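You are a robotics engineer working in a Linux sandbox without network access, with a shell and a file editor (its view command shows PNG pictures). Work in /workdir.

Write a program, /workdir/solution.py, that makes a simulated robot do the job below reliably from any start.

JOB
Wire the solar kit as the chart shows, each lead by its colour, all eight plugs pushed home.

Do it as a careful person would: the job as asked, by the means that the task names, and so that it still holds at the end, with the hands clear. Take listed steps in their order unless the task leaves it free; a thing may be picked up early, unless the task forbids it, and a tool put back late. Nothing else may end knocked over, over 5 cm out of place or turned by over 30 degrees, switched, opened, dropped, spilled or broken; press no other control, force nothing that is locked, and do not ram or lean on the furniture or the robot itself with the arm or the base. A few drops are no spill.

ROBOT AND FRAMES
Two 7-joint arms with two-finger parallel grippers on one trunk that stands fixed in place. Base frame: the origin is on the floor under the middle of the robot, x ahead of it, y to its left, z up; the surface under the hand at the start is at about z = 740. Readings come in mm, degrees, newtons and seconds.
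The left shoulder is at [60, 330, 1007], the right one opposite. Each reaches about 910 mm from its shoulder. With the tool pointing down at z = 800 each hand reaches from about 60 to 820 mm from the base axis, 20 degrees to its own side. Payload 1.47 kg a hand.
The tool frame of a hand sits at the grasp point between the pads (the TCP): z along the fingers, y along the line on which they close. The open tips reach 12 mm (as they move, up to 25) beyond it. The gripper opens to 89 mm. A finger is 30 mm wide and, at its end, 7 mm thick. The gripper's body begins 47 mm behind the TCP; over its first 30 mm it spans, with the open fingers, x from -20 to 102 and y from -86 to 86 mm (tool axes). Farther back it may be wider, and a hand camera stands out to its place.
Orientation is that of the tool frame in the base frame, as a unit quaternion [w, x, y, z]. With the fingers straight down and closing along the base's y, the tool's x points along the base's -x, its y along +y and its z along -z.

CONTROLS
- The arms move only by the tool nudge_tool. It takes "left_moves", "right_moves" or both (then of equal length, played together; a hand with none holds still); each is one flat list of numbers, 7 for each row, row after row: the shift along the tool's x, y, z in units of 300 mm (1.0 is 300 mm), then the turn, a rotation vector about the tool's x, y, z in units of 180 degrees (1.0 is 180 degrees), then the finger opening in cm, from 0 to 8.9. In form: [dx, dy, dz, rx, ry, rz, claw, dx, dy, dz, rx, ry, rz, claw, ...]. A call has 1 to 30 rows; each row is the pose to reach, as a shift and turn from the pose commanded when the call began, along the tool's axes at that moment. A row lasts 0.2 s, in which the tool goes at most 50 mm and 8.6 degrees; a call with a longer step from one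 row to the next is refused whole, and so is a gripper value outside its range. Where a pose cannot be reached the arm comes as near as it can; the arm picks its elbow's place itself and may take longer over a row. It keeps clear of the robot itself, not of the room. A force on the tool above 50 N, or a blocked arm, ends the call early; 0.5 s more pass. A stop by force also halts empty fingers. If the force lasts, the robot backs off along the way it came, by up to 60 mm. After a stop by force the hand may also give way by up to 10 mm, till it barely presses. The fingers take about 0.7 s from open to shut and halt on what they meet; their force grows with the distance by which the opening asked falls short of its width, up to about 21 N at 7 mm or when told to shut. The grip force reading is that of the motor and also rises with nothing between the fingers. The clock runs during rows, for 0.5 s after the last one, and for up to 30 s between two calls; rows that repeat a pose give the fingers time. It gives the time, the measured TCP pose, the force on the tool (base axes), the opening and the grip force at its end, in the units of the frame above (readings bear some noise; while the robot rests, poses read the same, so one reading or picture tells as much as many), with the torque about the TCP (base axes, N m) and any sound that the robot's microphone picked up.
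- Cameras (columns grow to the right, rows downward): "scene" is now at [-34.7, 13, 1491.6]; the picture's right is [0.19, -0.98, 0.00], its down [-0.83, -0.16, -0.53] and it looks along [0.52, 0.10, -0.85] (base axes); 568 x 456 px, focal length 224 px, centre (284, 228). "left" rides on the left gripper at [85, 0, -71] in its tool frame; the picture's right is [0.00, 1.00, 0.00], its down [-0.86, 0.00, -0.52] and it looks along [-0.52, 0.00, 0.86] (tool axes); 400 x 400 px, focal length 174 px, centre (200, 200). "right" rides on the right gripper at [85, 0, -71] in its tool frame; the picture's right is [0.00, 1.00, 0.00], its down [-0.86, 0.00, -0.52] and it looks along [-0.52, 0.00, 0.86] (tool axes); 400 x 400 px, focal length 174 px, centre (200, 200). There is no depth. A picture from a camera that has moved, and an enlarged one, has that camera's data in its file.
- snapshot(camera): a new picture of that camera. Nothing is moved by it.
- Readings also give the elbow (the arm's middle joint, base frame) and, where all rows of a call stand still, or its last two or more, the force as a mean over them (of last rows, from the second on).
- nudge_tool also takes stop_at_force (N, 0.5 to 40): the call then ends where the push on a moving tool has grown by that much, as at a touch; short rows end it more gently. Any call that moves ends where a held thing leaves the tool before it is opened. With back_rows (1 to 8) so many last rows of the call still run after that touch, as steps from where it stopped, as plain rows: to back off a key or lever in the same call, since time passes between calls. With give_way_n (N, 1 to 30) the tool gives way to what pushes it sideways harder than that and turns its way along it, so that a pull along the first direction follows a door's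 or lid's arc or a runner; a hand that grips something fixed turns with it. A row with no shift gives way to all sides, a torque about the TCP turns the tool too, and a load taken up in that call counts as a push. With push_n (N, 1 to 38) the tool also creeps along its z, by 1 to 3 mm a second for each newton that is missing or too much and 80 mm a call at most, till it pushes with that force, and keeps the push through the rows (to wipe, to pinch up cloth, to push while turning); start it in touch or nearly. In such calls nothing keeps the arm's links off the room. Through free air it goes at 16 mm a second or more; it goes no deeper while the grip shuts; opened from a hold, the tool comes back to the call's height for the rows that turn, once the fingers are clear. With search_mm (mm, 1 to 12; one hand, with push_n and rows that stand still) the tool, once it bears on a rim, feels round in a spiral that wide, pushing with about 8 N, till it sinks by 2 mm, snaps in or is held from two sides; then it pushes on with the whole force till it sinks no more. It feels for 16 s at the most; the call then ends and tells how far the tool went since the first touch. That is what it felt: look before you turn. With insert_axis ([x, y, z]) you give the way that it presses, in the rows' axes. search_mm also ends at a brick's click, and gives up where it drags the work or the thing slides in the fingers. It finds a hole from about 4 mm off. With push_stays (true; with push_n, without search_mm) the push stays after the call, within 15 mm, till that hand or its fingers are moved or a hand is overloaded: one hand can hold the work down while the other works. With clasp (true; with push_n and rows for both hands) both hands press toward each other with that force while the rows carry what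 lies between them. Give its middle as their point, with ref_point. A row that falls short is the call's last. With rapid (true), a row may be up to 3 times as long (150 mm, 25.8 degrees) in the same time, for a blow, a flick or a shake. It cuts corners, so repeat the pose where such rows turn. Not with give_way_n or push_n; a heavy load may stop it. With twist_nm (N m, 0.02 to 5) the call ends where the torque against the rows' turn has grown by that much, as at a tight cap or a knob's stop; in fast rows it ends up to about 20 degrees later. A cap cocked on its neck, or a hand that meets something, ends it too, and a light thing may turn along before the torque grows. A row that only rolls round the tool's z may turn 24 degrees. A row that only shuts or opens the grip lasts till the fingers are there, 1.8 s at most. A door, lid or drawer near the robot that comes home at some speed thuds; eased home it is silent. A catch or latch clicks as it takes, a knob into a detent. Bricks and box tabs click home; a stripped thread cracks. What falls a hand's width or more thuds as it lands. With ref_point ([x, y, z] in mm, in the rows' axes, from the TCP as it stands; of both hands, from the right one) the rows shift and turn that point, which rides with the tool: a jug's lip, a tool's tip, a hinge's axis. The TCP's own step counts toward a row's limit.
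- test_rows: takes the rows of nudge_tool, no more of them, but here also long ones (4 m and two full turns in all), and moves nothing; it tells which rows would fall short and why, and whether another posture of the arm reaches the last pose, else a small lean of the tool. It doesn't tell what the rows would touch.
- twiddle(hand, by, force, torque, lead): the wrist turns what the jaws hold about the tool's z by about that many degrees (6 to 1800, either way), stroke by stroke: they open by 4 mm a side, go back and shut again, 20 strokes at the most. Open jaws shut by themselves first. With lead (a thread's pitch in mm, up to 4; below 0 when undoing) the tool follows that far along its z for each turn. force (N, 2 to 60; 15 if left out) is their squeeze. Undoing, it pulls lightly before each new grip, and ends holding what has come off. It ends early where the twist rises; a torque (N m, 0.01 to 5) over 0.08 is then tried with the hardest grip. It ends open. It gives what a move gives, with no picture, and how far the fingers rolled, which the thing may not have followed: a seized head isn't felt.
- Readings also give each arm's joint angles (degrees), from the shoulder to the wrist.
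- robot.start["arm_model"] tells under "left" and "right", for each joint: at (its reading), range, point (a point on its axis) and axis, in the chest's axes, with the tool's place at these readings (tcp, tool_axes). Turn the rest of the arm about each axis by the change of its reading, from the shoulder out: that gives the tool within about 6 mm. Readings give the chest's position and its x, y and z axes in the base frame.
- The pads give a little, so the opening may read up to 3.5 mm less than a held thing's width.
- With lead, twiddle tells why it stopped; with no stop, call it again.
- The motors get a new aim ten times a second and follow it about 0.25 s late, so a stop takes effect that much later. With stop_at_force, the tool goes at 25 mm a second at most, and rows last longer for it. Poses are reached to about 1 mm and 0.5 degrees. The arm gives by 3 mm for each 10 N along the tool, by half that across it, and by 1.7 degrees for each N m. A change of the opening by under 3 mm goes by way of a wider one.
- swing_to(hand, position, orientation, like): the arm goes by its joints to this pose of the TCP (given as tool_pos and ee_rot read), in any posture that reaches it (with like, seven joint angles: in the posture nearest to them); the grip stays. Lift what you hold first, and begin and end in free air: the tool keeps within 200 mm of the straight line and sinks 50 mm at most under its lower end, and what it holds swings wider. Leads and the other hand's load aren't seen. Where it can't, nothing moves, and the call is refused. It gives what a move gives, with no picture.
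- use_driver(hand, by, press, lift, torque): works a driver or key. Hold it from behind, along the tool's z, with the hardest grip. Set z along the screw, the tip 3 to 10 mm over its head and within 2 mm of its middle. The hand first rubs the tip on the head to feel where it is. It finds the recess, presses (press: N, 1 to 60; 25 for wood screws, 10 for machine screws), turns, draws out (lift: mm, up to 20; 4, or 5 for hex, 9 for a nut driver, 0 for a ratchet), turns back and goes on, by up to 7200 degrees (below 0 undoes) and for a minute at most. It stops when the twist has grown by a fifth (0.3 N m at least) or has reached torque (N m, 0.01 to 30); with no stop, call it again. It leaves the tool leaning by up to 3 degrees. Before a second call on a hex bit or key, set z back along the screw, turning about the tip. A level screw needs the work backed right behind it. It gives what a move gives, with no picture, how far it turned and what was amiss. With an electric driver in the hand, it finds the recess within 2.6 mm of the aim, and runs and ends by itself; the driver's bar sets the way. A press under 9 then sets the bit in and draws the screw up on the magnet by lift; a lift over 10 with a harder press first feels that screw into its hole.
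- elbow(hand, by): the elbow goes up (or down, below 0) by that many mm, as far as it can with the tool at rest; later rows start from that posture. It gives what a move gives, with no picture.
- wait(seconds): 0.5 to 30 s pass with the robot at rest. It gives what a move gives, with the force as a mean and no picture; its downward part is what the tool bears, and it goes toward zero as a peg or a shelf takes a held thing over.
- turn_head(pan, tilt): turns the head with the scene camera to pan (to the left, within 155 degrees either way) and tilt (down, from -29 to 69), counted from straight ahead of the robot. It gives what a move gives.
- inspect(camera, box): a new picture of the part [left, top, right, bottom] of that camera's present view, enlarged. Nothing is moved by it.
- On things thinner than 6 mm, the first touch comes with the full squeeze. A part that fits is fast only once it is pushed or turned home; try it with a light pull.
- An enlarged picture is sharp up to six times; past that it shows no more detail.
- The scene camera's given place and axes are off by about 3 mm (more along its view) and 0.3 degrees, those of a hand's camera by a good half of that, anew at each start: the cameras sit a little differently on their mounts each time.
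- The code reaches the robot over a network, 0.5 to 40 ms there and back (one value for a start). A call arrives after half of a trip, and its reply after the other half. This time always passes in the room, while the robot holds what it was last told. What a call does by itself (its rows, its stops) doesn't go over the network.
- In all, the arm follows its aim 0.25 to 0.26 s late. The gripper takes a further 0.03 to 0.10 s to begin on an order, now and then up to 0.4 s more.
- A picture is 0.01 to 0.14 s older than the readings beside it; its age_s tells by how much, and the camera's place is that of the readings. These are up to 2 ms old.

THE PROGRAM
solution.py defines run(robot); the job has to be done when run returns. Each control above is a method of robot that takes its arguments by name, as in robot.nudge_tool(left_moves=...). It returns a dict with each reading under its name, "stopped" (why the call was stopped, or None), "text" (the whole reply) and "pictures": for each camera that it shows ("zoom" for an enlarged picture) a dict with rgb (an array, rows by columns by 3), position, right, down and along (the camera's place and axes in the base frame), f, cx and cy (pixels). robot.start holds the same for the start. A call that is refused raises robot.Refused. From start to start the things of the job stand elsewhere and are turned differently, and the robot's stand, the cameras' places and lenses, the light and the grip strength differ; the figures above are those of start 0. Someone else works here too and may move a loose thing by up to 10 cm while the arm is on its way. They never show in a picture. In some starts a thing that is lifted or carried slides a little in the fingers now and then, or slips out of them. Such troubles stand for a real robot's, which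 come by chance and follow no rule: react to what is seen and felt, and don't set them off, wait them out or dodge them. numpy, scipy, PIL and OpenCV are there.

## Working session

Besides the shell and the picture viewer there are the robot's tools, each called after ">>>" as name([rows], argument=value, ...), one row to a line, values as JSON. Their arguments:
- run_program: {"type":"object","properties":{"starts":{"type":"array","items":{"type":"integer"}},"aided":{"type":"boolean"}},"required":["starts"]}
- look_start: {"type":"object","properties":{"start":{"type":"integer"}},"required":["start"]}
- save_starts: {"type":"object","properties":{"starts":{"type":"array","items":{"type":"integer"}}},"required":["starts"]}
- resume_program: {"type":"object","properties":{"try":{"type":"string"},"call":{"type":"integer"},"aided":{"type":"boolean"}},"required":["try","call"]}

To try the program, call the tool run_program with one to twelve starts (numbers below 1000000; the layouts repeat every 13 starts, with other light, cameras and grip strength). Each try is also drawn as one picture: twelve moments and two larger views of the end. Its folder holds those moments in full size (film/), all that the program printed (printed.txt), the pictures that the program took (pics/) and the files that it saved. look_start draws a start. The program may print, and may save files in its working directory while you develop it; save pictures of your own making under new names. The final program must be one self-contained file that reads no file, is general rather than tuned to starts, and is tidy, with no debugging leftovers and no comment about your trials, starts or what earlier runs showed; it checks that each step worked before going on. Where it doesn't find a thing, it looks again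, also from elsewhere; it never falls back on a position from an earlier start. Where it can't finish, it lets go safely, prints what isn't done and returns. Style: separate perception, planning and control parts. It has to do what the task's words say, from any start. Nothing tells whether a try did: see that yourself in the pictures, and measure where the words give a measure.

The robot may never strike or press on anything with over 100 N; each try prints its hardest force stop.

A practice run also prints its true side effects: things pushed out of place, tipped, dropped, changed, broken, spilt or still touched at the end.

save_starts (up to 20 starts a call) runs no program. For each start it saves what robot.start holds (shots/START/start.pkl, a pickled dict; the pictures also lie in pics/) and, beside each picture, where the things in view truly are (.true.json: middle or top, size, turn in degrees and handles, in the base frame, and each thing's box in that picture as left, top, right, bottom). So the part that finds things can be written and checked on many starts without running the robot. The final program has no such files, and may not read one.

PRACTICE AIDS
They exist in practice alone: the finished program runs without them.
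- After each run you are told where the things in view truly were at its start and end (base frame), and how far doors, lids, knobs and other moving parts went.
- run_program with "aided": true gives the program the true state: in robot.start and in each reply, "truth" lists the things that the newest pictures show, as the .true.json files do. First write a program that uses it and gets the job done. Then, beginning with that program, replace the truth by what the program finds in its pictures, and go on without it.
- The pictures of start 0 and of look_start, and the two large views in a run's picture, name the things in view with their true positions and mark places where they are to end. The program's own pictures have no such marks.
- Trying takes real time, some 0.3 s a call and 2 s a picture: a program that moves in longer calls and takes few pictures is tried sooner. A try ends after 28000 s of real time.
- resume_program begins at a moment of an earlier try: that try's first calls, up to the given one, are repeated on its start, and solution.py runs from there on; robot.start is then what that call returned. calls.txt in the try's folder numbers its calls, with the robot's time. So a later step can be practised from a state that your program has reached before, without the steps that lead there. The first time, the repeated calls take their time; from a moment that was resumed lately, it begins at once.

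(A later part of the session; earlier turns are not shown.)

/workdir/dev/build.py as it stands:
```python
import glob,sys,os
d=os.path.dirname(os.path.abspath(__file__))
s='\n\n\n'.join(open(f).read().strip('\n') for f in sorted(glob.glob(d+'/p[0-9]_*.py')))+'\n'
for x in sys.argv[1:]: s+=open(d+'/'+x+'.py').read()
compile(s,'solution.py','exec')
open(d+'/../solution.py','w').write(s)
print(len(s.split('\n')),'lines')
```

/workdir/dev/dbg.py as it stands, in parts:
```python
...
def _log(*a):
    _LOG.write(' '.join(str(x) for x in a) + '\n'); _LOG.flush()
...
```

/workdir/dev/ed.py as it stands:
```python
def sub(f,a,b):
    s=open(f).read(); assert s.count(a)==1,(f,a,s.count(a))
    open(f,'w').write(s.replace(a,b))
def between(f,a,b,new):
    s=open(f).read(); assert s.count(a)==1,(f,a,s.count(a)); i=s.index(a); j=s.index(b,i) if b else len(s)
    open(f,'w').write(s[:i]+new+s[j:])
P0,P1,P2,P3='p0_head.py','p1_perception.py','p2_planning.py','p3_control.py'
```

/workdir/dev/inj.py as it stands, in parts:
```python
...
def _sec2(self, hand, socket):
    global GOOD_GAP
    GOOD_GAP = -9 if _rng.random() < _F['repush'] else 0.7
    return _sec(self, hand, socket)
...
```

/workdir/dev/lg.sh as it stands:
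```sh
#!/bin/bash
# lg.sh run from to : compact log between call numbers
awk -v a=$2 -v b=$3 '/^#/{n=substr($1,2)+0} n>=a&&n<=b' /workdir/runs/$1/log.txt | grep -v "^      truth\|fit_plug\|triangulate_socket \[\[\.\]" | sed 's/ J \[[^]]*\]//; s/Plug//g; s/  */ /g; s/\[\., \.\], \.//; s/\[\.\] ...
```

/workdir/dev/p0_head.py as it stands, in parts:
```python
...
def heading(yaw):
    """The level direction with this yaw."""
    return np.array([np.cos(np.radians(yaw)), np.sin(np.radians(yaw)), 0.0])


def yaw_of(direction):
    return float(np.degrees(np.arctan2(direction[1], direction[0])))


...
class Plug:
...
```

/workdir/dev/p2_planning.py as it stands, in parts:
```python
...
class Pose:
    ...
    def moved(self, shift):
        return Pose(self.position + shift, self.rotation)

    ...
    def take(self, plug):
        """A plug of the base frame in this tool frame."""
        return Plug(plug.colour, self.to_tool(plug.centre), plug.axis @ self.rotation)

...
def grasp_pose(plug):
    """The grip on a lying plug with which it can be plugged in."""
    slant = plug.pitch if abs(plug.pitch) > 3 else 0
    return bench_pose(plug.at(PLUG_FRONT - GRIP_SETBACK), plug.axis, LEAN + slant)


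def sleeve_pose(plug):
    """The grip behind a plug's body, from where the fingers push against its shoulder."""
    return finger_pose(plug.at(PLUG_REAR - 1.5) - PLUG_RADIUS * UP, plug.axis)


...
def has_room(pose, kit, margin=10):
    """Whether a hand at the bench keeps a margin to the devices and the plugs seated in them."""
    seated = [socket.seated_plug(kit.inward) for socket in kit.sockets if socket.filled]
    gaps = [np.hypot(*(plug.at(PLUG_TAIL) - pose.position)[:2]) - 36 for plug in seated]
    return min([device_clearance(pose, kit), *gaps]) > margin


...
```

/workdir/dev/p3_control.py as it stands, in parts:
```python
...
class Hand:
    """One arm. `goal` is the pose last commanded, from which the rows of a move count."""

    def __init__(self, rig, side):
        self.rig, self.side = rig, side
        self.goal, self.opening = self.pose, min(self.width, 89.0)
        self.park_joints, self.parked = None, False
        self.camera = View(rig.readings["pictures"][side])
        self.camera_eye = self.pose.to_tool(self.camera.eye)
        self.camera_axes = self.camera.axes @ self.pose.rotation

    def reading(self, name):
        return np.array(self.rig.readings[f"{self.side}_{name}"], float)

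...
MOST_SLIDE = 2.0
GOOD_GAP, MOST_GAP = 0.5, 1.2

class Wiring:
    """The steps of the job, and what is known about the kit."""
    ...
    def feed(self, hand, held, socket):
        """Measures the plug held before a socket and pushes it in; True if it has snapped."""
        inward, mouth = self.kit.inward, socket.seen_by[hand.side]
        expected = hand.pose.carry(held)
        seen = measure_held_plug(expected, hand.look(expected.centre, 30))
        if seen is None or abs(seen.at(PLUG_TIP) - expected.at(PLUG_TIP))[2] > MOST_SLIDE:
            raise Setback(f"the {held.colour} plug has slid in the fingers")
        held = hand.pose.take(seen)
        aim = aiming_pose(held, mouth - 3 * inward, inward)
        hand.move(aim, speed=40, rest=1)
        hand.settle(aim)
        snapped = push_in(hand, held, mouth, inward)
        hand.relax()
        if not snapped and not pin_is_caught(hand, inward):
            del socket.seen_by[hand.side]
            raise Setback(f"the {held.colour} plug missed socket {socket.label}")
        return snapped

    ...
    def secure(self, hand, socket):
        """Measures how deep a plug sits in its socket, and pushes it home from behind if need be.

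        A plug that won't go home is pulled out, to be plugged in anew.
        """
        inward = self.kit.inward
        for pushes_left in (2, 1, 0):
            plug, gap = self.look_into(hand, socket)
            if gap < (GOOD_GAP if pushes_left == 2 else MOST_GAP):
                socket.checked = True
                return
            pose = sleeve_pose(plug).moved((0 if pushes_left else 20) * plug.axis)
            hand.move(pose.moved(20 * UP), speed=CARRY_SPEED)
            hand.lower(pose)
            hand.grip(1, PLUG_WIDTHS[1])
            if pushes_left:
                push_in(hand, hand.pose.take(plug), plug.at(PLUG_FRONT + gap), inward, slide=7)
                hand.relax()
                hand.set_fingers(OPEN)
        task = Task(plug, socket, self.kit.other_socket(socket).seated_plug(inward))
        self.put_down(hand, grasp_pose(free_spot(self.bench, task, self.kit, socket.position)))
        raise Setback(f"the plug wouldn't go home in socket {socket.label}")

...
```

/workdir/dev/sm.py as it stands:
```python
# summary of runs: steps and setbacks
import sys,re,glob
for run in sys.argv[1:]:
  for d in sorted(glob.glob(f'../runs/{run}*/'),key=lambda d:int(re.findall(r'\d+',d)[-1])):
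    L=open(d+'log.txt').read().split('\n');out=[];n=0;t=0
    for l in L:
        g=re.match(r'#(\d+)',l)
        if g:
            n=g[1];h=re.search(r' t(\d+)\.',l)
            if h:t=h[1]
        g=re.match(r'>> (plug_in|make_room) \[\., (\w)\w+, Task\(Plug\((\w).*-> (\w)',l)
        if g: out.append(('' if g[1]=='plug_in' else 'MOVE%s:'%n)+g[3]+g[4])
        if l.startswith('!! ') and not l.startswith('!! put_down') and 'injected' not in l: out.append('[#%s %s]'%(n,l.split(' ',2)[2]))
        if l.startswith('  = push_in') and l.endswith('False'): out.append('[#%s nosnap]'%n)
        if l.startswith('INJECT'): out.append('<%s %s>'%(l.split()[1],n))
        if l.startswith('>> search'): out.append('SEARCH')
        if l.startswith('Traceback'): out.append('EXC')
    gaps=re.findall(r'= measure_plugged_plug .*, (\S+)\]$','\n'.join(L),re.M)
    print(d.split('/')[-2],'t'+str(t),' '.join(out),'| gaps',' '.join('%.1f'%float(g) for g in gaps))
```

```bash
cd /workdir/dev; cat > e2.py <<'E'
from ed import *
sub(P3,'GOOD_GAP, MOST_GAP = 0.5, 1.2','GOOD_GAP, MOST_GAP = 0.5, 1.4')
sub(P3,'''    """One arm. `goal` is the pose last commanded, from which the rows of a move count."""
''','''    """One arm. `goal` is the pose last commanded, from which the rows of a move count.

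    `skew` is how far off the middle its camera sees what is held between the fingers.
    """
''')
sub(P3,'''        self.camera_axes = self.camera.axes @ self.pose.rotation

''','''        self.camera_axes = self.camera.axes @ self.pose.rotation
        self.skew = 0.0

''')
sub(P3,'''        held = hand.pose.take(seen)
''','''        held = hand.pose.take(seen)
        hand.skew = held.centre[1]
''')
sub(P3,'''            pose = sleeve_pose(plug).moved((0 if pushes_left else 20) * plug.axis)
''','''            ahead = 0 if pushes_left else 20
            pose = sleeve_pose(plug).moved(ahead * plug.axis - hand.skew * self.kit.left)
''')
E
python e2.py
sed -i 's/else 0.7/else 0.5/' inj.py
cat > inj2.py <<'E'


# ---- FAULT INJECTION 2 (dev only): search, stale place, pull-out ----
import random as _r
_rng2 = _r.Random(); _state = {'blind': False, 'pulled': 0}
_tasks = Wiring.tasks
def _tasks2(self):
    if _state['blind']:
        _state['blind'] = False; _log('INJECT blind'); return []
    return _tasks(self)
Wiring.tasks = _tasks2
_sv2 = Wiring.survey
def _survey2(self):
    _sv2(self); _state['blind'] = _rng2.random() < 0.25 and not all(s.filled for s in self.kit.sockets)
Wiring.survey = _survey2
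_nx = Wiring.next_step
def _nx2(self, tasks):
    hand, step, task = _nx(self, tasks)
    if _rng2.random() < 0.2:
        d = heading(_rng2.uniform(0, 360)) * _rng2.uniform(15, 100)
        plug = Plug(task.plug.colour, task.plug.centre + d, heading(yaw_of(task.plug.axis) + _rng2.uniform(-30, 30)))
        if has_room(grasp_pose(plug), self.kit):
            _log('INJECT stale', d); task = replace(task, plug=plug)
    return hand, step, task
Wiring.next_step = _nx2
_sc = Wiring.secure
def _sc2(self, hand, socket):
    global GOOD_GAP, MOST_GAP
    GOOD_GAP, MOST_GAP = 0.5, 1.4
    if _state['pulled'] < 1 and _rng2.random() < 0.3:
        _state['pulled'] += 1; GOOD_GAP = MOST_GAP = -9; _log('INJECT pull')
    return _sc(self, hand, socket)
Wiring.secure = _sc2
_in = Wiring.__init__
def _in2(self, robot):
    _in(self, robot); _rng2.seed(int(abs(robot.start['left_tool_pos'][0] * 1000 + robot.start['pictures']['scene']['rgb'].sum())))
Wiring.__init__ = _in2
E
python build.py dbg inj2
```

```text
1719 lines
```

>>> run_program(starts=[635967,62871,544344,633642])

```text
start 635967: the program ran to its end; ended at 910 s after 800 calls; force stops 0; side effects: none; picture: runs/017_start635967/film.png
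truly, at the start (base frame, mm): red lead middle [456.0, 180.0, 742.0]; red plug middle [572.0, 245.0, 746.0], turned -83.0 degrees; red plug middle [584.0, 145.0, 746.0], turned -83.0 degrees; white lead middle [450.0, 58.0, 742.0]; white plug middle [581.0, 77.0, 746.0], turned -104.0 degrees; white plug middle [557.0, -20.0, 746.0], turned -104.0 degrees; blue lead middle [451.0, -10.0, 743.0]; blue plug middle [577.0, 30.0, 746.0], turned -94.0 degrees; blue plug middle [570.0, -69.0, 746.0], turned -94.0 degrees; orange lead middle [372.0, -130.0, 742.0]; orange plug middle [504.0, -119.0, 746.0], turned -108.0 degrees; orange plug middle [474.0, -215.0, 746.0], turned -108.0 degrees
truly, at the end (base frame, mm): red lead middle [507.0, 241.0, 760.0]; red plug middle [624.0, 330.0, 782.0], turned -89.0 degrees; red plug middle [624.0, 160.0, 782.0], turned -90.0 degrees; white lead middle [520.0, -24.0, 761.0]; white plug middle [623.0, 109.0, 782.0], turned -86.0 degrees; white plug middle [624.0, -160.0, 782.0], turned -90.0 degrees; blue lead middle [525.0, -86.0, 762.0]; blue plug middle [624.0, 60.0, 782.0], turned -89.0 degrees; blue plug middle [624.0, -230.0, 782.0], turned -90.0 degrees; orange lead middle [505.0, -47.0, 760.0]; orange plug middle [624.0, 10.0, 782.0], turned -90.0 degrees; orange plug middle [624.0, -90.0, 782.0], turned -90.0 degrees; lantern cell middle [433.0, -530.0, 769.0], turned -90.0 degrees; lantern cell middle [433.0, -575.0, 769.0], turned -90.0 degrees; lantern cell middle [433.0, -620.0, 769.0], turned -90.0 degrees; lamp tower middle [563.0, -540.0, 760.0], turned -90.0 degrees
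Setback: the red plug isn't where it was.
Setback: the red plug missed socket PANEL.
Setback: the red plug missed socket PANEL.
Setback: the red plug missed socket PANEL.
Setback: the fingers closed to 6.2 mm.
Setback: the plug in socket 1 isn't seen clearly.
Setback: the plug wouldn't go home in socket PANEL.
Setback: the red plug missed socket PANEL.
Setback: the red plug missed socket PANEL.
Setback: the red plug isn't where it was.
Setback: the plug in socket 1 isn't seen clearly.
All eight plugs are home.
clock 909.9

start 62871: the program ran to its end; ended at 603 s after 499 calls; force stops 0; side effects: none; picture: runs/017_start62871/film.png
truly, at the start (base frame, mm): red lead middle [283.0, 289.0, 742.0]; red plug middle [387.0, 371.0, 746.0], turned -74.0 degrees; red plug middle [415.0, 275.0, 746.0], turned -74.0 degrees; white lead middle [283.0, 37.0, 743.0]; white plug middle [413.0, 69.0, 746.0], turned -91.0 degrees; white plug middle [395.0, -30.0, 746.0], turned -97.0 degrees; blue lead middle [283.0, 50.0, 744.0]; blue plug middle [404.0, 117.0, 746.0], turned -83.0 degrees; blue plug middle [402.0, 22.0, 746.0], turned -82.0 degrees; orange lead middle [279.0, -290.0, 742.0]; orange plug middle [349.0, -178.0, 746.0], turned -54.0 degrees; orange plug middle [408.0, -260.0, 746.0], turned -54.0 degrees
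truly, at the end (base frame, mm): red lead middle [407.0, 242.0, 761.0]; red plug middle [523.0, 330.0, 783.0], turned -89.0 degrees; red plug middle [524.0, 160.0, 782.0], turned -90.0 degrees; white lead middle [420.0, -24.0, 764.0]; white plug middle [524.0, 110.0, 782.0], turned -90.0 degrees; white plug middle [524.0, -160.0, 782.0], turned -90.0 degrees; blue lead middle [426.0, -86.0, 759.0]; blue plug middle [524.0, 60.0, 782.0], turned -90.0 degrees; blue plug middle [524.0, -230.0, 782.0], turned -90.0 degrees; orange lead middle [404.0, -44.0, 758.0]; orange plug middle [524.0, 10.0, 782.0], turned -90.0 degrees; orange plug middle [524.0, -90.0, 782.0], turned -90.0 degrees; lantern cell middle [333.0, -530.0, 769.0], turned -90.0 degrees; lantern cell middle [333.0, -575.0, 769.0], turned -90.0 degrees; lamp tower middle [463.0, -540.0, 760.0], turned -90.0 degrees; lantern cell middle [333.0, -620.0, 769.0], turned -90.0 degrees
Setback: the red plug isn't where it was.
Setback: the orange plug isn't where it was.
Setback: the orange plug isn't where it was.
Setback: the plug wouldn't go home in socket 1.
All eight plugs are home.
clock 602.8

start 544344: the program ran to its end; ended at 1271 s after 1048 calls; force stops 0; side effects: none; picture: runs/017_start544344/film.png
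truly, at the start (base frame, mm): red lead middle [261.0, 261.0, 743.0]; red plug middle [388.0, 315.0, 746.0], turned -88.0 degrees; red plug middle [378.0, 217.0, 746.0], turned -89.0 degrees; white lead middle [348.0, 70.0, 742.0]; white plug middle [430.0, 175.0, 746.0], turned -60.0 degrees; white plug middle [479.0, 87.0, 746.0], turned -60.0 degrees; blue lead middle [274.0, 145.0, 744.0]; blue plug middle [405.0, 124.0, 746.0], turned -120.0 degrees; blue plug middle [353.0, 39.0, 746.0], turned -122.0 degrees; orange lead middle [263.0, -132.0, 742.0]; orange plug middle [378.0, -66.0, 746.0], turned -82.0 degrees; orange plug middle [391.0, -165.0, 746.0], turned -82.0 degrees
truly, at the end (base frame, mm): red lead middle [473.0, 185.0, 770.0]; red plug middle [523.0, 329.0, 782.0], turned -86.0 degrees; red plug middle [524.0, 160.0, 782.0], turned 94.0 degrees; white lead middle [421.0, -19.0, 765.0]; white plug middle [523.0, 110.0, 783.0], turned -90.0 degrees; white plug middle [524.0, -160.0, 782.0], turned -90.0 degrees; blue lead middle [471.0, -43.0, 776.0]; blue plug middle [523.0, 62.0, 780.0], turned -97.0 degrees; blue plug middle [523.0, -228.0, 782.0], turned -95.0 degrees; orange lead middle [405.0, -38.0, 756.0]; orange plug middle [524.0, 10.0, 782.0], turned -90.0 degrees; orange plug middle [524.0, -90.0, 782.0], turned -90.0 degrees; lantern cell middle [333.0, -530.0, 769.0], turned -90.0 degrees; lantern cell middle [333.0, -575.0, 769.0], turned -90.0 degrees; lamp tower middle [463.0, -540.0, 760.0], turned -90.0 degrees; lantern cell middle [333.0, -620.0, 769.0], turned -90.0 degrees
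Setback: the blue plug isn't where it was.
Setback: the right hand stopped: the force on the tool changed by as much as was asked.
Setback: the left hand stopped: the force on the tool changed by as much as was asked.
Setback: the plug wouldn't go home in socket A.
Setback: the fingers closed to 0.0 mm.
Setback: the right hand stopped: the force on the tool changed by as much as was asked.
Setback: the right hand stopped: the force on the tool changed by as much as was asked.
Setback: the fingers closed to 6.4 mm.
Setback: the right hand stopped: the force on the tool changed by as much as was asked.
Setback: the left hand can't get at the blue plug.
Setback: the blue plug isn't where it was.
Setback: the plug wouldn't go home in socket SOLAR.
Setback: the red plug isn't where it was.
Setback: the red plug isn't where it was.
Setback: the left hand stopped: the force on the tool changed by as much as was asked.
Setback: the red plug has slid in the fingers.
Setback: the red plug isn't where it was.
All eight plugs are home.
clock 1271.0

start 633642: the program ran to its end; ended at 687 s after 575 calls; force stops 0; side effects: none; picture: runs/017_start633642/film.png
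truly, at the start (base frame, mm): red lead middle [314.0, 326.0, 742.0]; red plug middle [426.0, 397.0, 746.0], turned -80.0 degrees; red plug middle [444.0, 298.0, 746.0], turned -80.0 degrees; white lead middle [337.0, 201.0, 742.0]; white plug middle [464.0, 239.0, 746.0], turned -95.0 degrees; white plug middle [454.0, 140.0, 746.0], turned -95.0 degrees; blue lead middle [367.0, 30.0, 742.0]; blue plug middle [492.0, 75.0, 746.0], turned -92.0 degrees; blue plug middle [488.0, -25.0, 746.0], turned -92.0 degrees; orange lead middle [281.0, -275.0, 742.0]; orange plug middle [367.0, -174.0, 746.0], turned -63.0 degrees; orange plug middle [413.0, -264.0, 746.0], turned -63.0 degrees
truly, at the end (base frame, mm): red lead middle [423.0, 206.0, 760.0]; red plug middle [524.0, 330.0, 782.0], turned -89.0 degrees; red plug middle [524.0, 160.0, 782.0], turned -90.0 degrees; white lead middle [429.0, 0.0, 763.0]; white plug middle [524.0, 110.0, 782.0], turned -91.0 degrees; white plug middle [524.0, -159.0, 782.0], turned -91.0 degrees; blue lead middle [426.0, -84.0, 758.0]; blue plug middle [524.0, 60.0, 782.0], turned -90.0 degrees; blue plug middle [524.0, -230.0, 782.0], turned -90.0 degrees; orange lead middle [404.0, -33.0, 757.0]; orange plug middle [524.0, 11.0, 782.0], turned -91.0 degrees; orange plug middle [524.0, -90.0, 781.0], turned -90.0 degrees; lantern cell middle [333.0, -530.0, 769.0], turned -90.0 degrees; lantern cell middle [333.0, -575.0, 769.0], turned -90.0 degrees; lamp tower middle [463.0, -540.0, 760.0], turned -90.0 degrees; lantern cell middle [333.0, -620.0, 769.0], turned -90.0 degrees
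Setback: the blue plug isn't where it was.
Setback: the plug wouldn't go home in socket B.
Setback: the white plug isn't where it was.
Setback: the white plug isn't where it was.
Setback: the white plug missed socket B.
Setback: the white plug isn't where it was.
All eight plugs are home.
clock 686.9
```

```bash
cd /workdir/dev; python sm.py 017; grep -h CAL ../runs/017*/log.txt; grep -n "missed" ../runs/017_start635967/log.txt | head -3; ./lg.sh 017_start635967 8 90 200 | grep -v "inspect\|test"
```

```text
017_start62871 t601 bC wB MOVE100:b2 w1 b2 <stale 189> rS [#195 the red plug isn't where it was] rS <blind 232> SEARCH MOVE237:o3 [#239 the orange plug isn't where it was] rP <stale 284> o3 [#290 the orange plug isn't where it was] o3 <stale 332> oA <pull 374> [#390 nosnap] [#409 nosnap] [#421 the plug wouldn't go home in socket 1] <blind 439> SEARCH w1 | gaps 0.1 -0.1 -0.6 -0.6 -0.5 -0.2 -0.5 -0.4 0.1 -0.3 0.1 -0.1 -0.6 -0.3 -0.4 -0.4 0.0 -0.3
017_start544344 t1269 o3 oA bC rP <stale 184> b2 [#190 the blue plug isn't where it was] b2 <blind 233> SEARCH MOVE238:rS MOVE256:wB <blind 272> SEARCH wB w1 <stale 354> MOVE354:rS [#364 the right hand stopped: the force on the tool changed by as much as was asked] MOVE371:rS [#381 the left hand stopped: the force on the tool changed by as much as was asked] <blind 386> SEARCH rS [#446 nosnap] [#470 nosnap] <pull 478> [#493 nosnap] [#509 nosnap] [#520 the plug wouldn't go home in socket A] [#539 nosnap] [#548 the fingers closed to 0.0 mm] oA [#565 the right hand stopped: the force on the tool changed by as much as was asked] oA [#582 the right hand stopped: the force on the tool changed by as much as was asked] MOVE588:oA [#595 the fingers closed to 6.4 mm] oA MOVE639:bC [#648 the right hand stopped: the force on the tool changed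 by as much as was asked] MOVE655:w1 MOVE671:bC [#673 the left hand can't get at the blue plug] MOVE678:w1 w1 MOVE730:bC <stale 746> bC [#748 the blue plug isn't where it was] bC [#808 nosnap] [#829 nosnap] [#841 the plug wouldn't go home in socket SOLAR] [#862 nosnap] [#886 nosnap] <stale 897> MOVE897:rS [#899 the red plug isn't where it was] <blind 903> SEARCH MOVE908:rS <stale 925> rS [#927 the red plug isn't where it was] <blind 931> SEARCH MOVE936:rS [#945 the left hand stopped: the force on the tool changed by as much as was asked] rS [#962 the red plug has slid in the fingers] <stale 968> rS [#970 the red plug isn't where it was] rS [#1031 nosnap] | gaps 3.9 0.2 0.1 0.4 1.4 0.8 -0.2 -0.3 -0.3 -0.3 0.2 4.2 6.6 0.3 1.5 2.3 2.1 0.2 1.6 0.1 -0.2 -0.2 1.5 0.1 0.3 0.3 0.0 0.2 1.2 1.3 -0.2 -0.2 0.2 0.4
017_start633642 t685 <blind 26> SEARCH <stale 31> b2 [#37 the blue plug isn't where it was] <blind 41> SEARCH b2 bC o3 [#150 nosnap] oA wB [#246 nosnap] <pull 251> [#284 nosnap] [#296 the plug wouldn't go home in socket B] [#296 the plug wouldn't go home in socket B] rS rP w1 <stale 418> wB [#420 the white plug isn't where it was] <stale 425> wB [#427 the white plug isn't where it was] wB [#464 nosnap] [#470 the white plug missed socket B] <stale 476> wB [#482 the white plug isn't where it was] wB [#548 nosnap] [#568 nosnap] | gaps 1.4 -0.3 2.0 -0.2 0.1 0.2 -0.0 -0.2 -0.4 -0.3 -0.1 1.0 0.2 1.1 -0.3
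017_start635967 t908 <stale 27> rS [#33 the red plug isn't where it was] rP [#68 nosnap] [#74 the red plug missed socket PANEL] rP [#111 nosnap] [#117 the red plug missed socket PANEL] b2 [#156 nosnap] o3 <blind 220> SEARCH rP [#257 nosnap] [#263 the red plug missed socket PANEL] bC oA rS [#374 nosnap] wB MOVE442:w1 [#451 the fingers closed to 6.2 mm] MOVE457:w1 w1 [#497 nosnap] [#508 the plug in socket 1 isn't seen clearly] [#508 the plug in socket 1 isn't seen clearly] rP [#542 nosnap] <pull 547> [#578 nosnap] [#588 the plug wouldn't go home in socket PANEL] [#588 the plug wouldn't go home in socket PANEL] rP [#621 nosnap] [#627 the red plug missed socket PANEL] MOVE633:rP rP [#678 nosnap] [#684 the red plug missed socket PANEL] <stale 690> MOVE690:rP [#692 the red plug isn't where it was] rP [#729 nosnap] [#763 the plug in socket 1 isn't seen clearly] | gaps 1.6 -0.4 2.5 -0.2 2.6 0.1 0.2 1.8 0.1 -0.1 -0.3 -0.2 -0.2 0.1 -0.3 2.7 0.6
109:!! plug_in the red plug missed socket PANEL
175:!! plug_in the red plug missed socket PANEL
395:!! plug_in the red plug missed socket PANEL
#8 nudge l t7.6 n12 [583.2 165.8 863.7] F [ 0. -0.2 -0.1] w 21.6 0.1 
#10 nudge l t9.3 n6 [583.8 65.5 862.7] F [-0.9 0.1 -1.1] w 21.6 0.0 
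 = triangulate_socket [[., .], [640.3 116.3 778.3], [ 1. -0. 0.]] -> [643.9 108.3 779.4]
#12 nudge l t10.9 n5 [613.3 107.5 799.1] F [ 0.3 0.1 -0.1] w 0.0 22.8 
#13 nudge l t13.4 n30 [616.7 106.9 799.6] F [0. 0.4 0.2] w 0.0 22.3 stopped in row 10 (left hand): the force on the tool changed by as much as was asked; the commanded pose now lies on the row's line,
#14 nudge l t14.2 n1 [610.7 108.8 799.2] F [-0.1 -0.6 -0.1] w 0.0 23.1 
#15 nudge l t17.2 n12 [ 327.6 427.9 1019.2] F [-0.6 0.1 0.4] w 22.0 0.1 
#16 nudge r t21.3 n18 [586.3 167.6 863.8] F [-1.2 -1. 0.4] w 21.5 0.1 
#18 nudge r t23.1 n6 [582.7 66.9 862.7] F [ 0.3 0.1 -0.2] w 21.5 0.1 
 = triangulate_socket [[., .], [640.3 116.3 778.3], [ 1. -0. 0.]] -> [639.8 111.3 782.3]
#20 nudge r t24.6 n5 [605. 110.1 800.8] F [-0.5 0.5 0.9] w 0.2 22.6 
#21 nudge r t28.2 n30 [616.7 112. 801.5] F [-0.2 0.6 0. ] w 0.2 23.0 stopped in row 15 (right hand): the force on the tool changed by as much as was asked; the commanded pose now lies on the row's lin
#22 nudge r t29.1 n1 [607.8 109.5 801.9] F [ 0.1 -0.3 0.1] w 0.2 22.5 
#23 nudge r t33.5 n16 [ 328.6 -400.2 1019.1] F [-0.2 0.2 -0.3] w 21.7 0.0 
>> work [.]
 filled 
 = order PANEL:2.9 SOLAR:2.9 1:3.6 B:3.7 2:2.9 C:3.7 3:3.7 A:10.0
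INJECT stale [-16.1 -73.9 0. ]
>> plug_in [., left, Task((red [567.9 71.5 746. ] yaw 18.4 pitch 0.0) -> SOLAR)]
#28 nudge l t37.3 n12 [580.8 207.1 860.6] F [-0.3 -0.3 0.1] w 22.0 0.1 
#30 nudge l t39.0 n6 [579.1 110.1 860.1] F [-1.1 -0.5 -0.5] w 22.0 0.1 
 = triangulate_socket [[., .], [638. 160.3 778.2], [ 1. -0. 0.]] -> [643.5 158.7 779.6]
#32 nudge l t40.8 n6 [539.8 121.4 832.6] F [0.5 1.3 0.6] w 22.0 0.0 
!! plug_in the red plug isn't where it was
#34 nudge l t43.4 n10 [ 329.2 429. 1019.2] F [0. 0.1 0.1] w 22.0 0.1 
>> work [.]
 filled 
 = order PANEL:2.9 SOLAR:2.9 1:3.6 B:3.7 2:2.9 C:3.7 3:3.7 A:10.0
>> plug_in [., left, Task((red [570.2 245.4 746. ] yaw 7.5 pitch 0.0) -> PANEL)]
#39 nudge l t46.7 n10 [580. 380.9 863.6] F [ 0.1 0.3 -0.1] w 22.0 0.1 
#41 nudge l t48.5 n6 [579.3 280.1 861.7] F [-0.1 -0.4 -0.6] w 22.0 0.1 
 = triangulate_socket [[., .], [638.3 331.4 778.4], [ 1. -0. 0.]] -> [643.8 328.5 779.5]
#43 nudge l t50.0 n5 [551.4 298.5 832.9] F [0.3 0.4 0.4] w 22.0 0.0 
 = measure_lying_plug [(red [577.2 244.4 746. ] yaw 7.5 pitch 0.0), [.]] -> (red [574.9 244.1 746.3] yaw 6.4 pitch -1.2)
#45 nudge l t52.0 n6 [563. 242.8 787.1] F [-0.6 -0.5 0. ] w 22.0 0.1 
 = measure_lying_plug [(red [577.2 244.4 746. ] yaw 7.5 pitch 0.0), [., .]] -> (red [577.1 243.4 743.9] yaw 7.1 pitch -0.3)
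#47 nudge l t53.9 n1 [567.1 242.7 771.5] F [0.3 0.3 0.2] w 22.0 0.0 
#48 nudge l t54.8 n2 [567.2 241.8 769.4] F [ 0.3 0.1 -0.9] w 22.0 0.0 
#49 nudge l t56.1 n2 [567.2 241.8 769.4] F [-0.7 0.1 0.1] w 12.1 27.9 
#50 nudge l t64.0 n11 [586.6 327.7 812.6] F [-0.6 -0.4 -0.2] w 12.1 28.0 
 = measure_held_plug [(red [596.8 328. 787.2] yaw -0.2 pitch 0.3), .] -> (red [596.7 326.3 787. ] yaw -0.2 pitch 0.3)
#52 nudge l t65.3 n4 [605.3 330.5 804.1] F [ 0.3 -1. -0.2] w 12.1 28.3 
#53 nudge l t66.2 n2 [607.8 329.8 804.9] F [-0.7 -0.5 -0.7] w 12.1 27.8 
#54 nudge l t67.2 n2 [606.4 330.5 804.9] F [-0.3 -0.4 0.8] w 12.1 28.1 
#55 nudge l t68.1 n2 [607.7 329.9 805.9] F [-0.3 -0.2 -0.9] w 12.1 27.9 
#56 nudge l t69.0 n2 [608.8 329.9 805.7] F [-0.6 0.2 -0.2] w 12.1 28.1 
#57 nudge l t69.9 n2 [609.9 330.2 805.3] F [-1.8 -0.2 0.7] w 12.1 28.0 
#58 nudge l t70.8 n2 [611.1 330.2 805.2] F [-3.2 -0.7 2.8] w 12.1 28.1 
#59 nudge l t71.7 n2 [612.1 330.2 805.3] F [-4.6 0.3 1.5] w 12.1 28.3 
#60 nudge l t72.6 n2 [613.1 329.9 805.2] F [-6.4 1.4 2.5] w 12.1 27.2 
#61 nudge l t73.5 n2 [613.4 330. 805.2] F [-8.3 0.6 2.2] w 12.1 27.8 
#62 nudge l t74.4 n2 [614. 330.1 805.2] F [-9.2 0.2 2.1] w 12.1 27.4 
#63 nudge l t75.3 n2 [616.1 330.3 805. ] F [-8.3 1.1 0.8] w 12.1 27.9 
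#64 nudge l t76.2 n2 [616.4 330.2 805. ] F [-9.9 1.5 1.8] w 12.1 27.8 
#65 nudge l t77.1 n2 [616.5 330.2 805.1] F [-12.2 1.6 2. ] w 12.1 28.1 
#66 nudge l t78.0 n2 [616.6 330.2 805.2] F [-17.1 2.2 1.9] w 12.1 27.9 
#67 nudge l t78.9 n2 [617. 329.8 805.5] F [-17.9 1.5 2.8] w 12.1 28.0 
#68 nudge l t79.8 n2 [617.1 329.9 805.6] F [-23.2 1.9 3.4] w 12.1 28.1 
 = push_in [left, (red [-2.4 -1.6 27.4] yaw -179.7 pitch 16.3), [643.8 328.5 779.5], [ 1. -0. 0.]] -> False
#69 nudge l t81.3 n5 [616.9 329.5 805.6] F [ 1.5 2.3 -0.3] w 12.1 27.7 
#70 nudge l t82.5 n3 [616.9 329.8 805.5] F [ 4.7 -0.9 -1.5] w 12.1 28.0 
#71 nudge l t83.6 n3 [616.9 329.4 805.6] F [ 1.4 2.2 -0.4] w 12.1 27.7 
#72 nudge l t84.7 n3 [616.9 329.6 805.5] F [ 3.1 1. -2.1] w 12.1 27.8 
 = pin_is_caught [left, [ 1. -0. 0.]] -> False
>> put_down [., left, Pose([528. 328.5 769.1])]
#73 nudge l t86.8 n8 [526.6 327.5 783.1] F [0.1 0.4 0.1] w 12.1 28.3 
#74 nudge l t87.8 n1 [526.3 327.6 769.8] F [-0.4 -0.3 -0.5] w 12.1 27.9 
!! plug_in the red plug missed socket PANEL
#75 nudge l t88.9 n2 [526.3 327.5 769.9] F [-0.2 0.2 -0.2] w 21.6 0.0 
#76 nudge l t91.2 n9 [ 327.2 429.9 1018.1] F [-0.2 -0.5 0.3] w 21.6 0.1 
>> work [.]
 filled 
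 = order PANEL:2.9 SOLAR:2.9 1:3.6 B:3.7 2:2.9 C:3.7 3:3.8 A:10.0
>> plug_in [., left, Task((red [528.3 327.5 746. ] yaw 0.0 pitch 0.0) -> PANEL)]
#81 nudge l t94.5 n10 [581. 379.7 860.7] F [ 0. 0.3 -0.2] w 21.6 0.0 
#83 nudge l t96.3 n6 [579.5 280.2 861.3] F [ 0.3 -0.7 0.1] w 21.6 0.1 
 = triangulate_socket [[., .], [638.3 331.4 778.4], [ 1. -0. 0.]] -> [643.6 328.5 779.6]
#85 nudge l t98.2 n7 [517.5 381.4 835.1] F [-0.5 0.6 1. ] w 21.6 0.1 
 = measure_lying_plug [(red [537.3 326.5 746. ] yaw 0.0 pitch 0.0), [.]] -> (red [534.7 327.1 746.3] yaw -0.1 pitch -1.0)
#87 nudge l t100.2 n6 [523. 325.9 789.1] F [-0.1 -0.2 -0.5] w 21.6 0.1 
 = measure_lying_plug [(red [537.3 326.5 746. ] yaw 0.0 pitch 0.0), [., .]] -> (red [536.9 326.1 743.8] yaw 0.5 pitch -0.1)
#89 nudge l t102.2 n1 [527.9 326. 771.9] F [0.7 0.1 0.1] w 21.6 0.1 
#90 nudge l t103.1 n2 [525.7 325.7 768.5] F [0.1 0.6 0.4] w 21.6 0.1 
```

```bash
cd /workdir/dev; ./lg.sh 017_start544344 508 556 170 | grep -v "test"; echo ....;  ./lg.sh 017_start544344 790 842 170 | grep -v "test"
```

```text
#508 nudge r t625.6 n2 [490.2 -89.6 794. ] F [-15.7 -0.9 0.9] w 7.7 27.6 
#509 nudge r t626.5 n2 [490.3 -89.7 793.9] F [-20.2 -1.2 2.5] w 7.7 27.8 
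 = push_in [right, (orange [-31.4 0.3 22.5] yaw 179.9 pitch 15.8), [542.1 -89.5 781.1], [ 1. -0. 0.]] -> False
#510 nudge r t628.1 n5 [490.3 -89.7 794.1] F [-1.2 -0.3 -0.3] w 7.7 27.9 
#511 nudge r t629.2 n2 [490.3 -89.7 794.2] F [0. 0.2 0.7] w 22.5 0.0 
#512 nudge r t630.7 n5 [478.5 -92.2 838.2] F [-0.2 0. 0.7] w 22.5 0.1 
#513 inspect right
 = measure_plugged_plug [(orange [524.6 -89.7 781. ] yaw -0.0 pitch 0.0), .] -> [(orange [526.3 -89.6 781.2] yaw 0.0 pitch 0.2), -0.280]
#514 nudge r t631.7 n2 [510.1 -89.9 813.6] F [-0.4 0.9 -0.2] w 22.5 0.1 
#515 nudge r t632.9 n1 [511.1 -90.8 799. ] F [ 0.4 -0.7 -0.5] w 22.5 0.1 
#516 nudge r t633.8 n2 [510.5 -89.4 794.7] F [0.2 1.1 0.3] w 22.5 0.1 
#517 nudge r t634.9 n2 [510.6 -89.6 794.9] F [ 0.5 -0.6 -0.6] w 22.5 0.1 
#518 nudge r t636.0 n2 [510.4 -90.3 794.8] F [-0.8 0.3 0.7] w 11.9 28.2 
>> put_down [., right, Pose([427.7 -53.8 769.1])]
#519 nudge r t638.6 n10 [431.2 -57.4 784.6] F [ 5.6 -7.6 0.8] w 11.8 27.3 ['heard: pop']
#520 nudge r t639.6 n1 [432.3 -57.4 772.7] F [ 6.8 -7.8 1.5] w 11.8 28.0 
!! secure the plug wouldn't go home in socket A
#521 nudge r t642.0 n2 [435.6 -60.3 774.6] F [1.8 0.6 0.1] w 21.8 0.0 
>> secure [., right, Socket(B [ 537.9 -163.9 778.5] {'right': array([ 539.6, -159.8, 781.8])})]
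#522 nudge r t644.1 n8 [ 482.4 -162.1 840.4] F [0.1 0.4 0. ] w 22.3 0.1 
#523 inspect right
 = measure_plugged_plug [(white [ 523.6 -159.8 781.8] yaw -0.0 pitch 0.0), .] -> [(white [ 525. -159.7 783.1] yaw 0.2 pitch -3.7), 0.182]
>> secure [., right, Socket(C [ 537.9 -234.7 778.5] {'right': array([ 540.2, -229.7, 781.4])})]
#524 nudge r t646.0 n6 [ 481.2 -233.6 840.7] F [0.4 0. 0.6] w 22.3 0.1 
#525 inspect right
 = measure_plugged_plug [(blue [ 524.2 -229.7 781.4] yaw -0.0 pitch 0.0), .] -> [(blue [ 521.7 -225.5 781.5] yaw -9.8 pitch -0.7), 4.221]
#526 nudge r t647.0 n2 [ 488.5 -219.2 816.1] F [-0.6 0.8 -0.2] w 22.3 0.0 
#527 nudge r t648.3 n1 [ 486.4 -220.1 797.1] F [ 0.7 -0.8 0.9] w 22.3 0.1 
#528 nudge r t649.2 n2 [ 485.7 -220.1 795.7] F [ 0.3 -0.6 0.8] w 22.3 0.0 
#529 nudge r t650.2 n2 [ 485.7 -220.1 795.8] F [0.7 0. 0.5] w 22.3 0.1 
#530 nudge r t651.1 n2 [ 486.8 -220. 795.7] F [0.6 0.6 0.8] w 22.3 0.2 
#531 nudge r t652.2 n2 [ 486.3 -220.4 795.5] F [-2.2 -0.3 0.2] w 11.7 28.0 
#532 nudge r t653.1 n2 [ 486.6 -220.4 795.1] F [-4.2 -1. 0. ] w 11.7 27.5 
#533 nudge r t654.1 n2 [ 486.6 -220.6 795.4] F [-5.3 1. -2.4] w 11.7 28.0 
#534 nudge r t655.0 n2 [ 486.8 -220.3 795.6] F [-9.6 -0.5 -1.2] w 11.7 27.6 
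#535 nudge r t655.9 n2 [ 486.7 -220.5 796.4] F [-11.4 1.3 -2.5] w 11.7 27.7 
#536 nudge r t656.9 n2 [ 487.2 -220. 795.7] F [-14.3 0.9 0.1] w 11.7 28.6 
#537 nudge r t657.8 n2 [ 487.4 -220.1 796.1] F [-16.1 1.7 -2.7] w 11.7 28.1 
#538 nudge r t658.7 n2 [ 488.1 -218.7 796.8] F [-16.6 1.8 -2.8] w 11.7 28.3 
#539 nudge r t659.6 n2 [ 488.5 -218.2 796.9] F [-18.2 1.1 -2.4] w 11.7 28.2 
 = push_in [right, (blue [-30.5 0.9 23.3] yaw -180.0 pitch 16.8), [ 541.6 -229. 781.3], [ 1. -0. 0.]] -> False
#540 nudge r t661.2 n5 [ 488.5 -218.3 796.9] F [-3.5 -0.6 1.4] w 11.7 28.2 
#541 nudge r t662.7 n2 [ 488.5 -218.3 796.9] F [ 0.9 -0.8 0.2] w 21.7 0.0 
#542 nudge r t664.5 n6 [ 482.2 -235.8 838.1] F [ 0. -0.1 0.4] w 21.7 0.0 
#543 inspect right
 = measure_plugged_plug [(blue [ 524.2 -229.7 781.4] yaw -0.0 pitch 0.0), .] -> [(blue [ 519.4 -226.6 783.6] yaw -7.0 pitch -7.4), 6.569]
#544 nudge r t665.5 n1 [ 486.2 -224. 818.2] F [ 0.8 -0.6 0.5] w 21.7 0.0 
#545 nudge r t666.7 n1 [ 482.2 -221.7 803.2] F [ 0.4 0.5 -1.1] w 21.7 0.0 
#546 nudge r t667.6 n2 [ 483.3 -222.7 798.8] F [-0.5 0.2 0.8] w 21.7 0.0 
#547 nudge r t668.6 n2 [ 484.3 -222.4 799.6] F [ 0.1 0.8 -0.6] w 21.7 0.2 
#548 nudge r t669.9 n2 [ 484. -222.5 799.6] F [-1.2 0.5 0.7] w 0.0 22.1 
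!! secure the fingers closed to 0.0 mm
#549 nudge r t671.0 n2 [ 484.8 -222.4 799.2] F [-1.1 -0.4 0.5] w 21.7 0.0 
#550 nudge r t673.8 n9 [ 328.4 -399.9 1017.7] F [-0.3 -0.3 0. ] w 21.7 0.0 
>> work [.]
#551 inspect scene
#552 inspect scene
#553 inspect scene
 filled PANEL SOLAR 1 2 3 B C
 = order A:0.4
>> plug_in [., right, Task((orange [450. -62.9 746. ] yaw 7.5 pitch 0.0) -> A)]
#555 nudge r t677.9 n14 [430.7 -11.3 835.1] F [-0.1 -0.3 0.4] w 21.7 0.0 
#556 inspect right
 = measure_lying_plug [(orange [459. -59.9 746. ] yaw 7.5 pitch 0.0), [.]] -> (orange [455.2 -60.2 746. ] yaw 5.9 pitch -0.0)
....
#790 inspect scene
 filled PANEL SOLAR 1 2 3 A B C
>> secure [., left, Socket(PANEL [538.3 331.4 778.7] {'left': array([541.6, 327.9, 777.7])})]
#791 nudge l t983.3 n10 [479.4 334. 838.8] F [ 0. -0.2 -0.5] w 21.8 0.0 
#792 inspect left
 = measure_plugged_plug [(red [525.6 327.9 777.7] yaw -0.0 pitch 0.0), .] -> [(red [526.8 328.1 777.9] yaw -0.2 pitch -0.1), 0.257]
>> secure [., left, Socket(SOLAR [538.2 159.7 778.6] {'left': array([541.5, 157.9, 777.7])})]
#793 nudge l t985.5 n8 [480.3 159.1 837.6] F [ 0.1 -1.1 -0.5] w 21.8 0.0 
#794 inspect left
 = measure_plugged_plug [(red [525.5 157.9 777.7] yaw -0.0 pitch 0.0), .] -> [(red [525.6 155.9 777.9] yaw 6.0 pitch 0.8), 1.535]
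#795 nudge l t986.5 n2 [489.2 155. 809.3] F [0.4 0.5 0. ] w 21.8 0.1 
#796 nudge l t987.7 n1 [490. 153.4 794.9] F [ 0.2 -0.8 3.1] w 21.8 0.0 
#797 nudge l t988.6 n2 [490. 153.7 793.8] F [0.1 0.2 2.8] w 21.8 0.0 
#798 nudge l t989.5 n2 [490.2 153.2 791.4] F [0.4 1.2 2.6] w 21.8 0.0 
#799 nudge l t990.5 n2 [490.1 153.3 791.3] F [1.3 0.5 2.9] w 21.8 0.1 
#800 nudge l t991.4 n2 [490.2 153.4 791.9] F [0.4 0.8 2.3] w 21.8 0.0 
#801 nudge l t992.7 n2 [488.6 153.4 790.8] F [-2.8 0.2 1. ] w 8.1 27.5 
#802 nudge l t993.6 n2 [488.6 153.5 791. ] F [-5.5 1.2 0.7] w 8.1 27.4 
#803 nudge l t994.6 n2 [488.6 153.5 791. ] F [-6.6 -0.5 1.9] w 8.1 28.1 
#804 nudge l t995.5 n2 [488.7 153.4 791.2] F [-9.9 1.2 0.6] w 8.1 27.8 
#805 nudge l t996.4 n2 [488.7 153.4 791.2] F [-11.2 0.1 0.7] w 8.1 27.8 
#806 nudge l t997.3 n2 [489. 153.1 790.6] F [-15.2 0.1 0.9] w 8.1 28.4 
#807 nudge l t998.3 n2 [489.1 153.1 790.7] F [-15.9 0.7 0.4] w 8.1 27.8 
#808 nudge l t999.2 n2 [489.3 152.9 790.6] F [-19.2 -0.4 0.7] w 8.1 27.8 
 = push_in [left, (red [-32. -1.4 22.6] yaw -179.9 pitch 15.2), [543. 157.7 778.1], [ 1. -0. 0.]] -> False
#809 nudge l t1000.9 n6 [489.3 152.6 790.9] F [-0.8 2.6 2. ] w 8.1 27.8 
#810 nudge l t1002.1 n2 [489.4 151.8 791.8] F [0.5 0.6 1.9] w 22.3 0.2 
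#811 nudge l t1003.8 n6 [480.6 159.4 838.2] F [-0.3 0.4 0.9] w 22.3 0.2 
#812 inspect left
 = measure_plugged_plug [(red [525.5 157.9 777.7] yaw -0.0 pitch 0.0), .] -> [(red [524.8 155.5 776.9] yaw 6.5 pitch 3.3), 2.324]
#813 nudge l t1004.8 n2 [488. 152.2 809.9] F [-0.5 0.9 -0.3] w 22.3 0.1 
#814 nudge l t1006.0 n1 [490.2 153.8 794.7] F [1. 0.2 1.4] w 22.3 0.0 
#815 nudge l t1007.0 n2 [490.1 153.4 789.8] F [1.1 1.2 2.8] w 22.3 0.1 
#816 nudge l t1007.9 n2 [490. 153.4 789.7] F [1.9 1. 2.6] w 22.3 0.0 
#817 nudge l t1008.8 n2 [489.3 153.4 789.4] F [1.5 0.4 3.9] w 22.3 0.0 
#818 nudge l t1009.8 n2 [489.2 153.3 789.6] F [1.9 0.6 3. ] w 22.3 0.0 
#819 nudge l t1010.9 n2 [488.1 152.6 789.5] F [ 0.5 -1.4 3.1] w 7.7 28.2 
#820 nudge l t1011.8 n2 [488.1 152.6 789.4] F [-1.6 -0.4 2.6] w 7.7 27.7 
#821 nudge l t1012.7 n2 [488.1 152.7 789.2] F [-2. -1.2 3.5] w 7.7 27.4 
#822 nudge l t1013.7 n2 [488.2 152.5 788.7] F [-7.4 1. 4.2] w 7.7 28.0 
#823 nudge l t1014.6 n2 [488.3 152.5 788.7] F [-7.9 1.4 1.5] w 7.7 28.3 
#824 nudge l t1015.5 n2 [488.3 152.5 788.9] F [-8.2 0.3 0.7] w 7.7 28.3 
#825 nudge l t1016.5 n2 [488.4 152.5 789.1] F [-11.7 -0.2 0. ] w 7.7 28.0 
#826 nudge l t1017.4 n2 [488.3 152.3 789.5] F [-13.6 1.3 -0.2] w 7.7 27.5 
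#827 nudge l t1018.3 n2 [488.4 152.2 789.9] F [-16.8 -0.4 -2.4] w 7.7 27.7 
#828 nudge l t1019.2 n2 [488.7 151.6 790.9] F [-16.8 0.2 -2.4] w 7.7 27.6 
#829 nudge l t1020.2 n2 [488.9 151.4 790.9] F [-21.9 0.3 -1.8] w 7.7 27.9 
 = push_in [left, (red [-31.8 -1.3 22.4] yaw 180.0 pitch 12.9), [543. 157.6 778. ], [ 1. -0. 0.]] -> False
#830 nudge l t1022.1 n7 [488.6 151.7 791.5] F [1.6 2. 0. ] w 7.7 27.6 
#831 nudge l t1023.2 n2 [488.3 151.5 791.4] F [1.8 1.2 1.2] w 22.3 0.0 
#832 nudge l t1025.0 n6 [481.2 159.2 839.4] F [ 0.1 -0.4 0.9] w 22.5 0.1 
#833 inspect left
 = measure_plugged_plug [(red [525.5 157.9 777.7] yaw -0.0 pitch 0.0), .] -> [(red [525.1 155.6 776.6] yaw 6.9 pitch 3.6), 2.064]
#834 nudge l t1026.0 n2 [508.9 153.3 810.2] F [ 0.4 -0.1 0. ] w 22.5 0.0 
#835 nudge l t1027.3 n1 [509.7 155.3 793.8] F [-0.1 0.5 0.2] w 22.5 0.1 
#836 nudge l t1028.2 n2 [508.1 156.4 790.4] F [-0.5 0.3 0.6] w 22.5 0.1 
#837 nudge l t1029.2 n2 [509.2 155.4 791.4] F [ 0.1 -1. 0. ] w 22.5 0.1 
#838 nudge l t1030.1 n2 [510.1 156.3 790.6] F [-0.3 -0.9 -1.3] w 22.5 0.0 
#839 nudge l t1031.2 n2 [510. 156.2 790.6] F [ 0.6 -0.2 0. ] w 11.6 28.4 
>> put_down [., left, Pose([427.9 215.2 769.1])]
#840 nudge l t1033.8 n10 [428.9 216.1 783.9] F [ 0.9 -1.3 0.7] w 11.6 28.1 ['heard: pop']
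#841 nudge l t1035.3 n1 [428.7 215.1 771.4] F [ 0.6 -0.8 2.2] w 11.6 28.5 stopped in row 1 (left hand): the force on the tool changed by as much as was asked; the command
!! secure the plug wouldn't go home in socket SOLAR
#842 nudge l t1036.4 n2 [428.1 215.3 772.2] F [ 0.2 -0.2 -0.1] w 22.2 0.1 
>> secure [., left, Socket(1 [538.2 109.1 778.7] {'left': array([538.2, 107.8, 777.8]), 'right': array([538.1, 110.4, 782. ])})]
```

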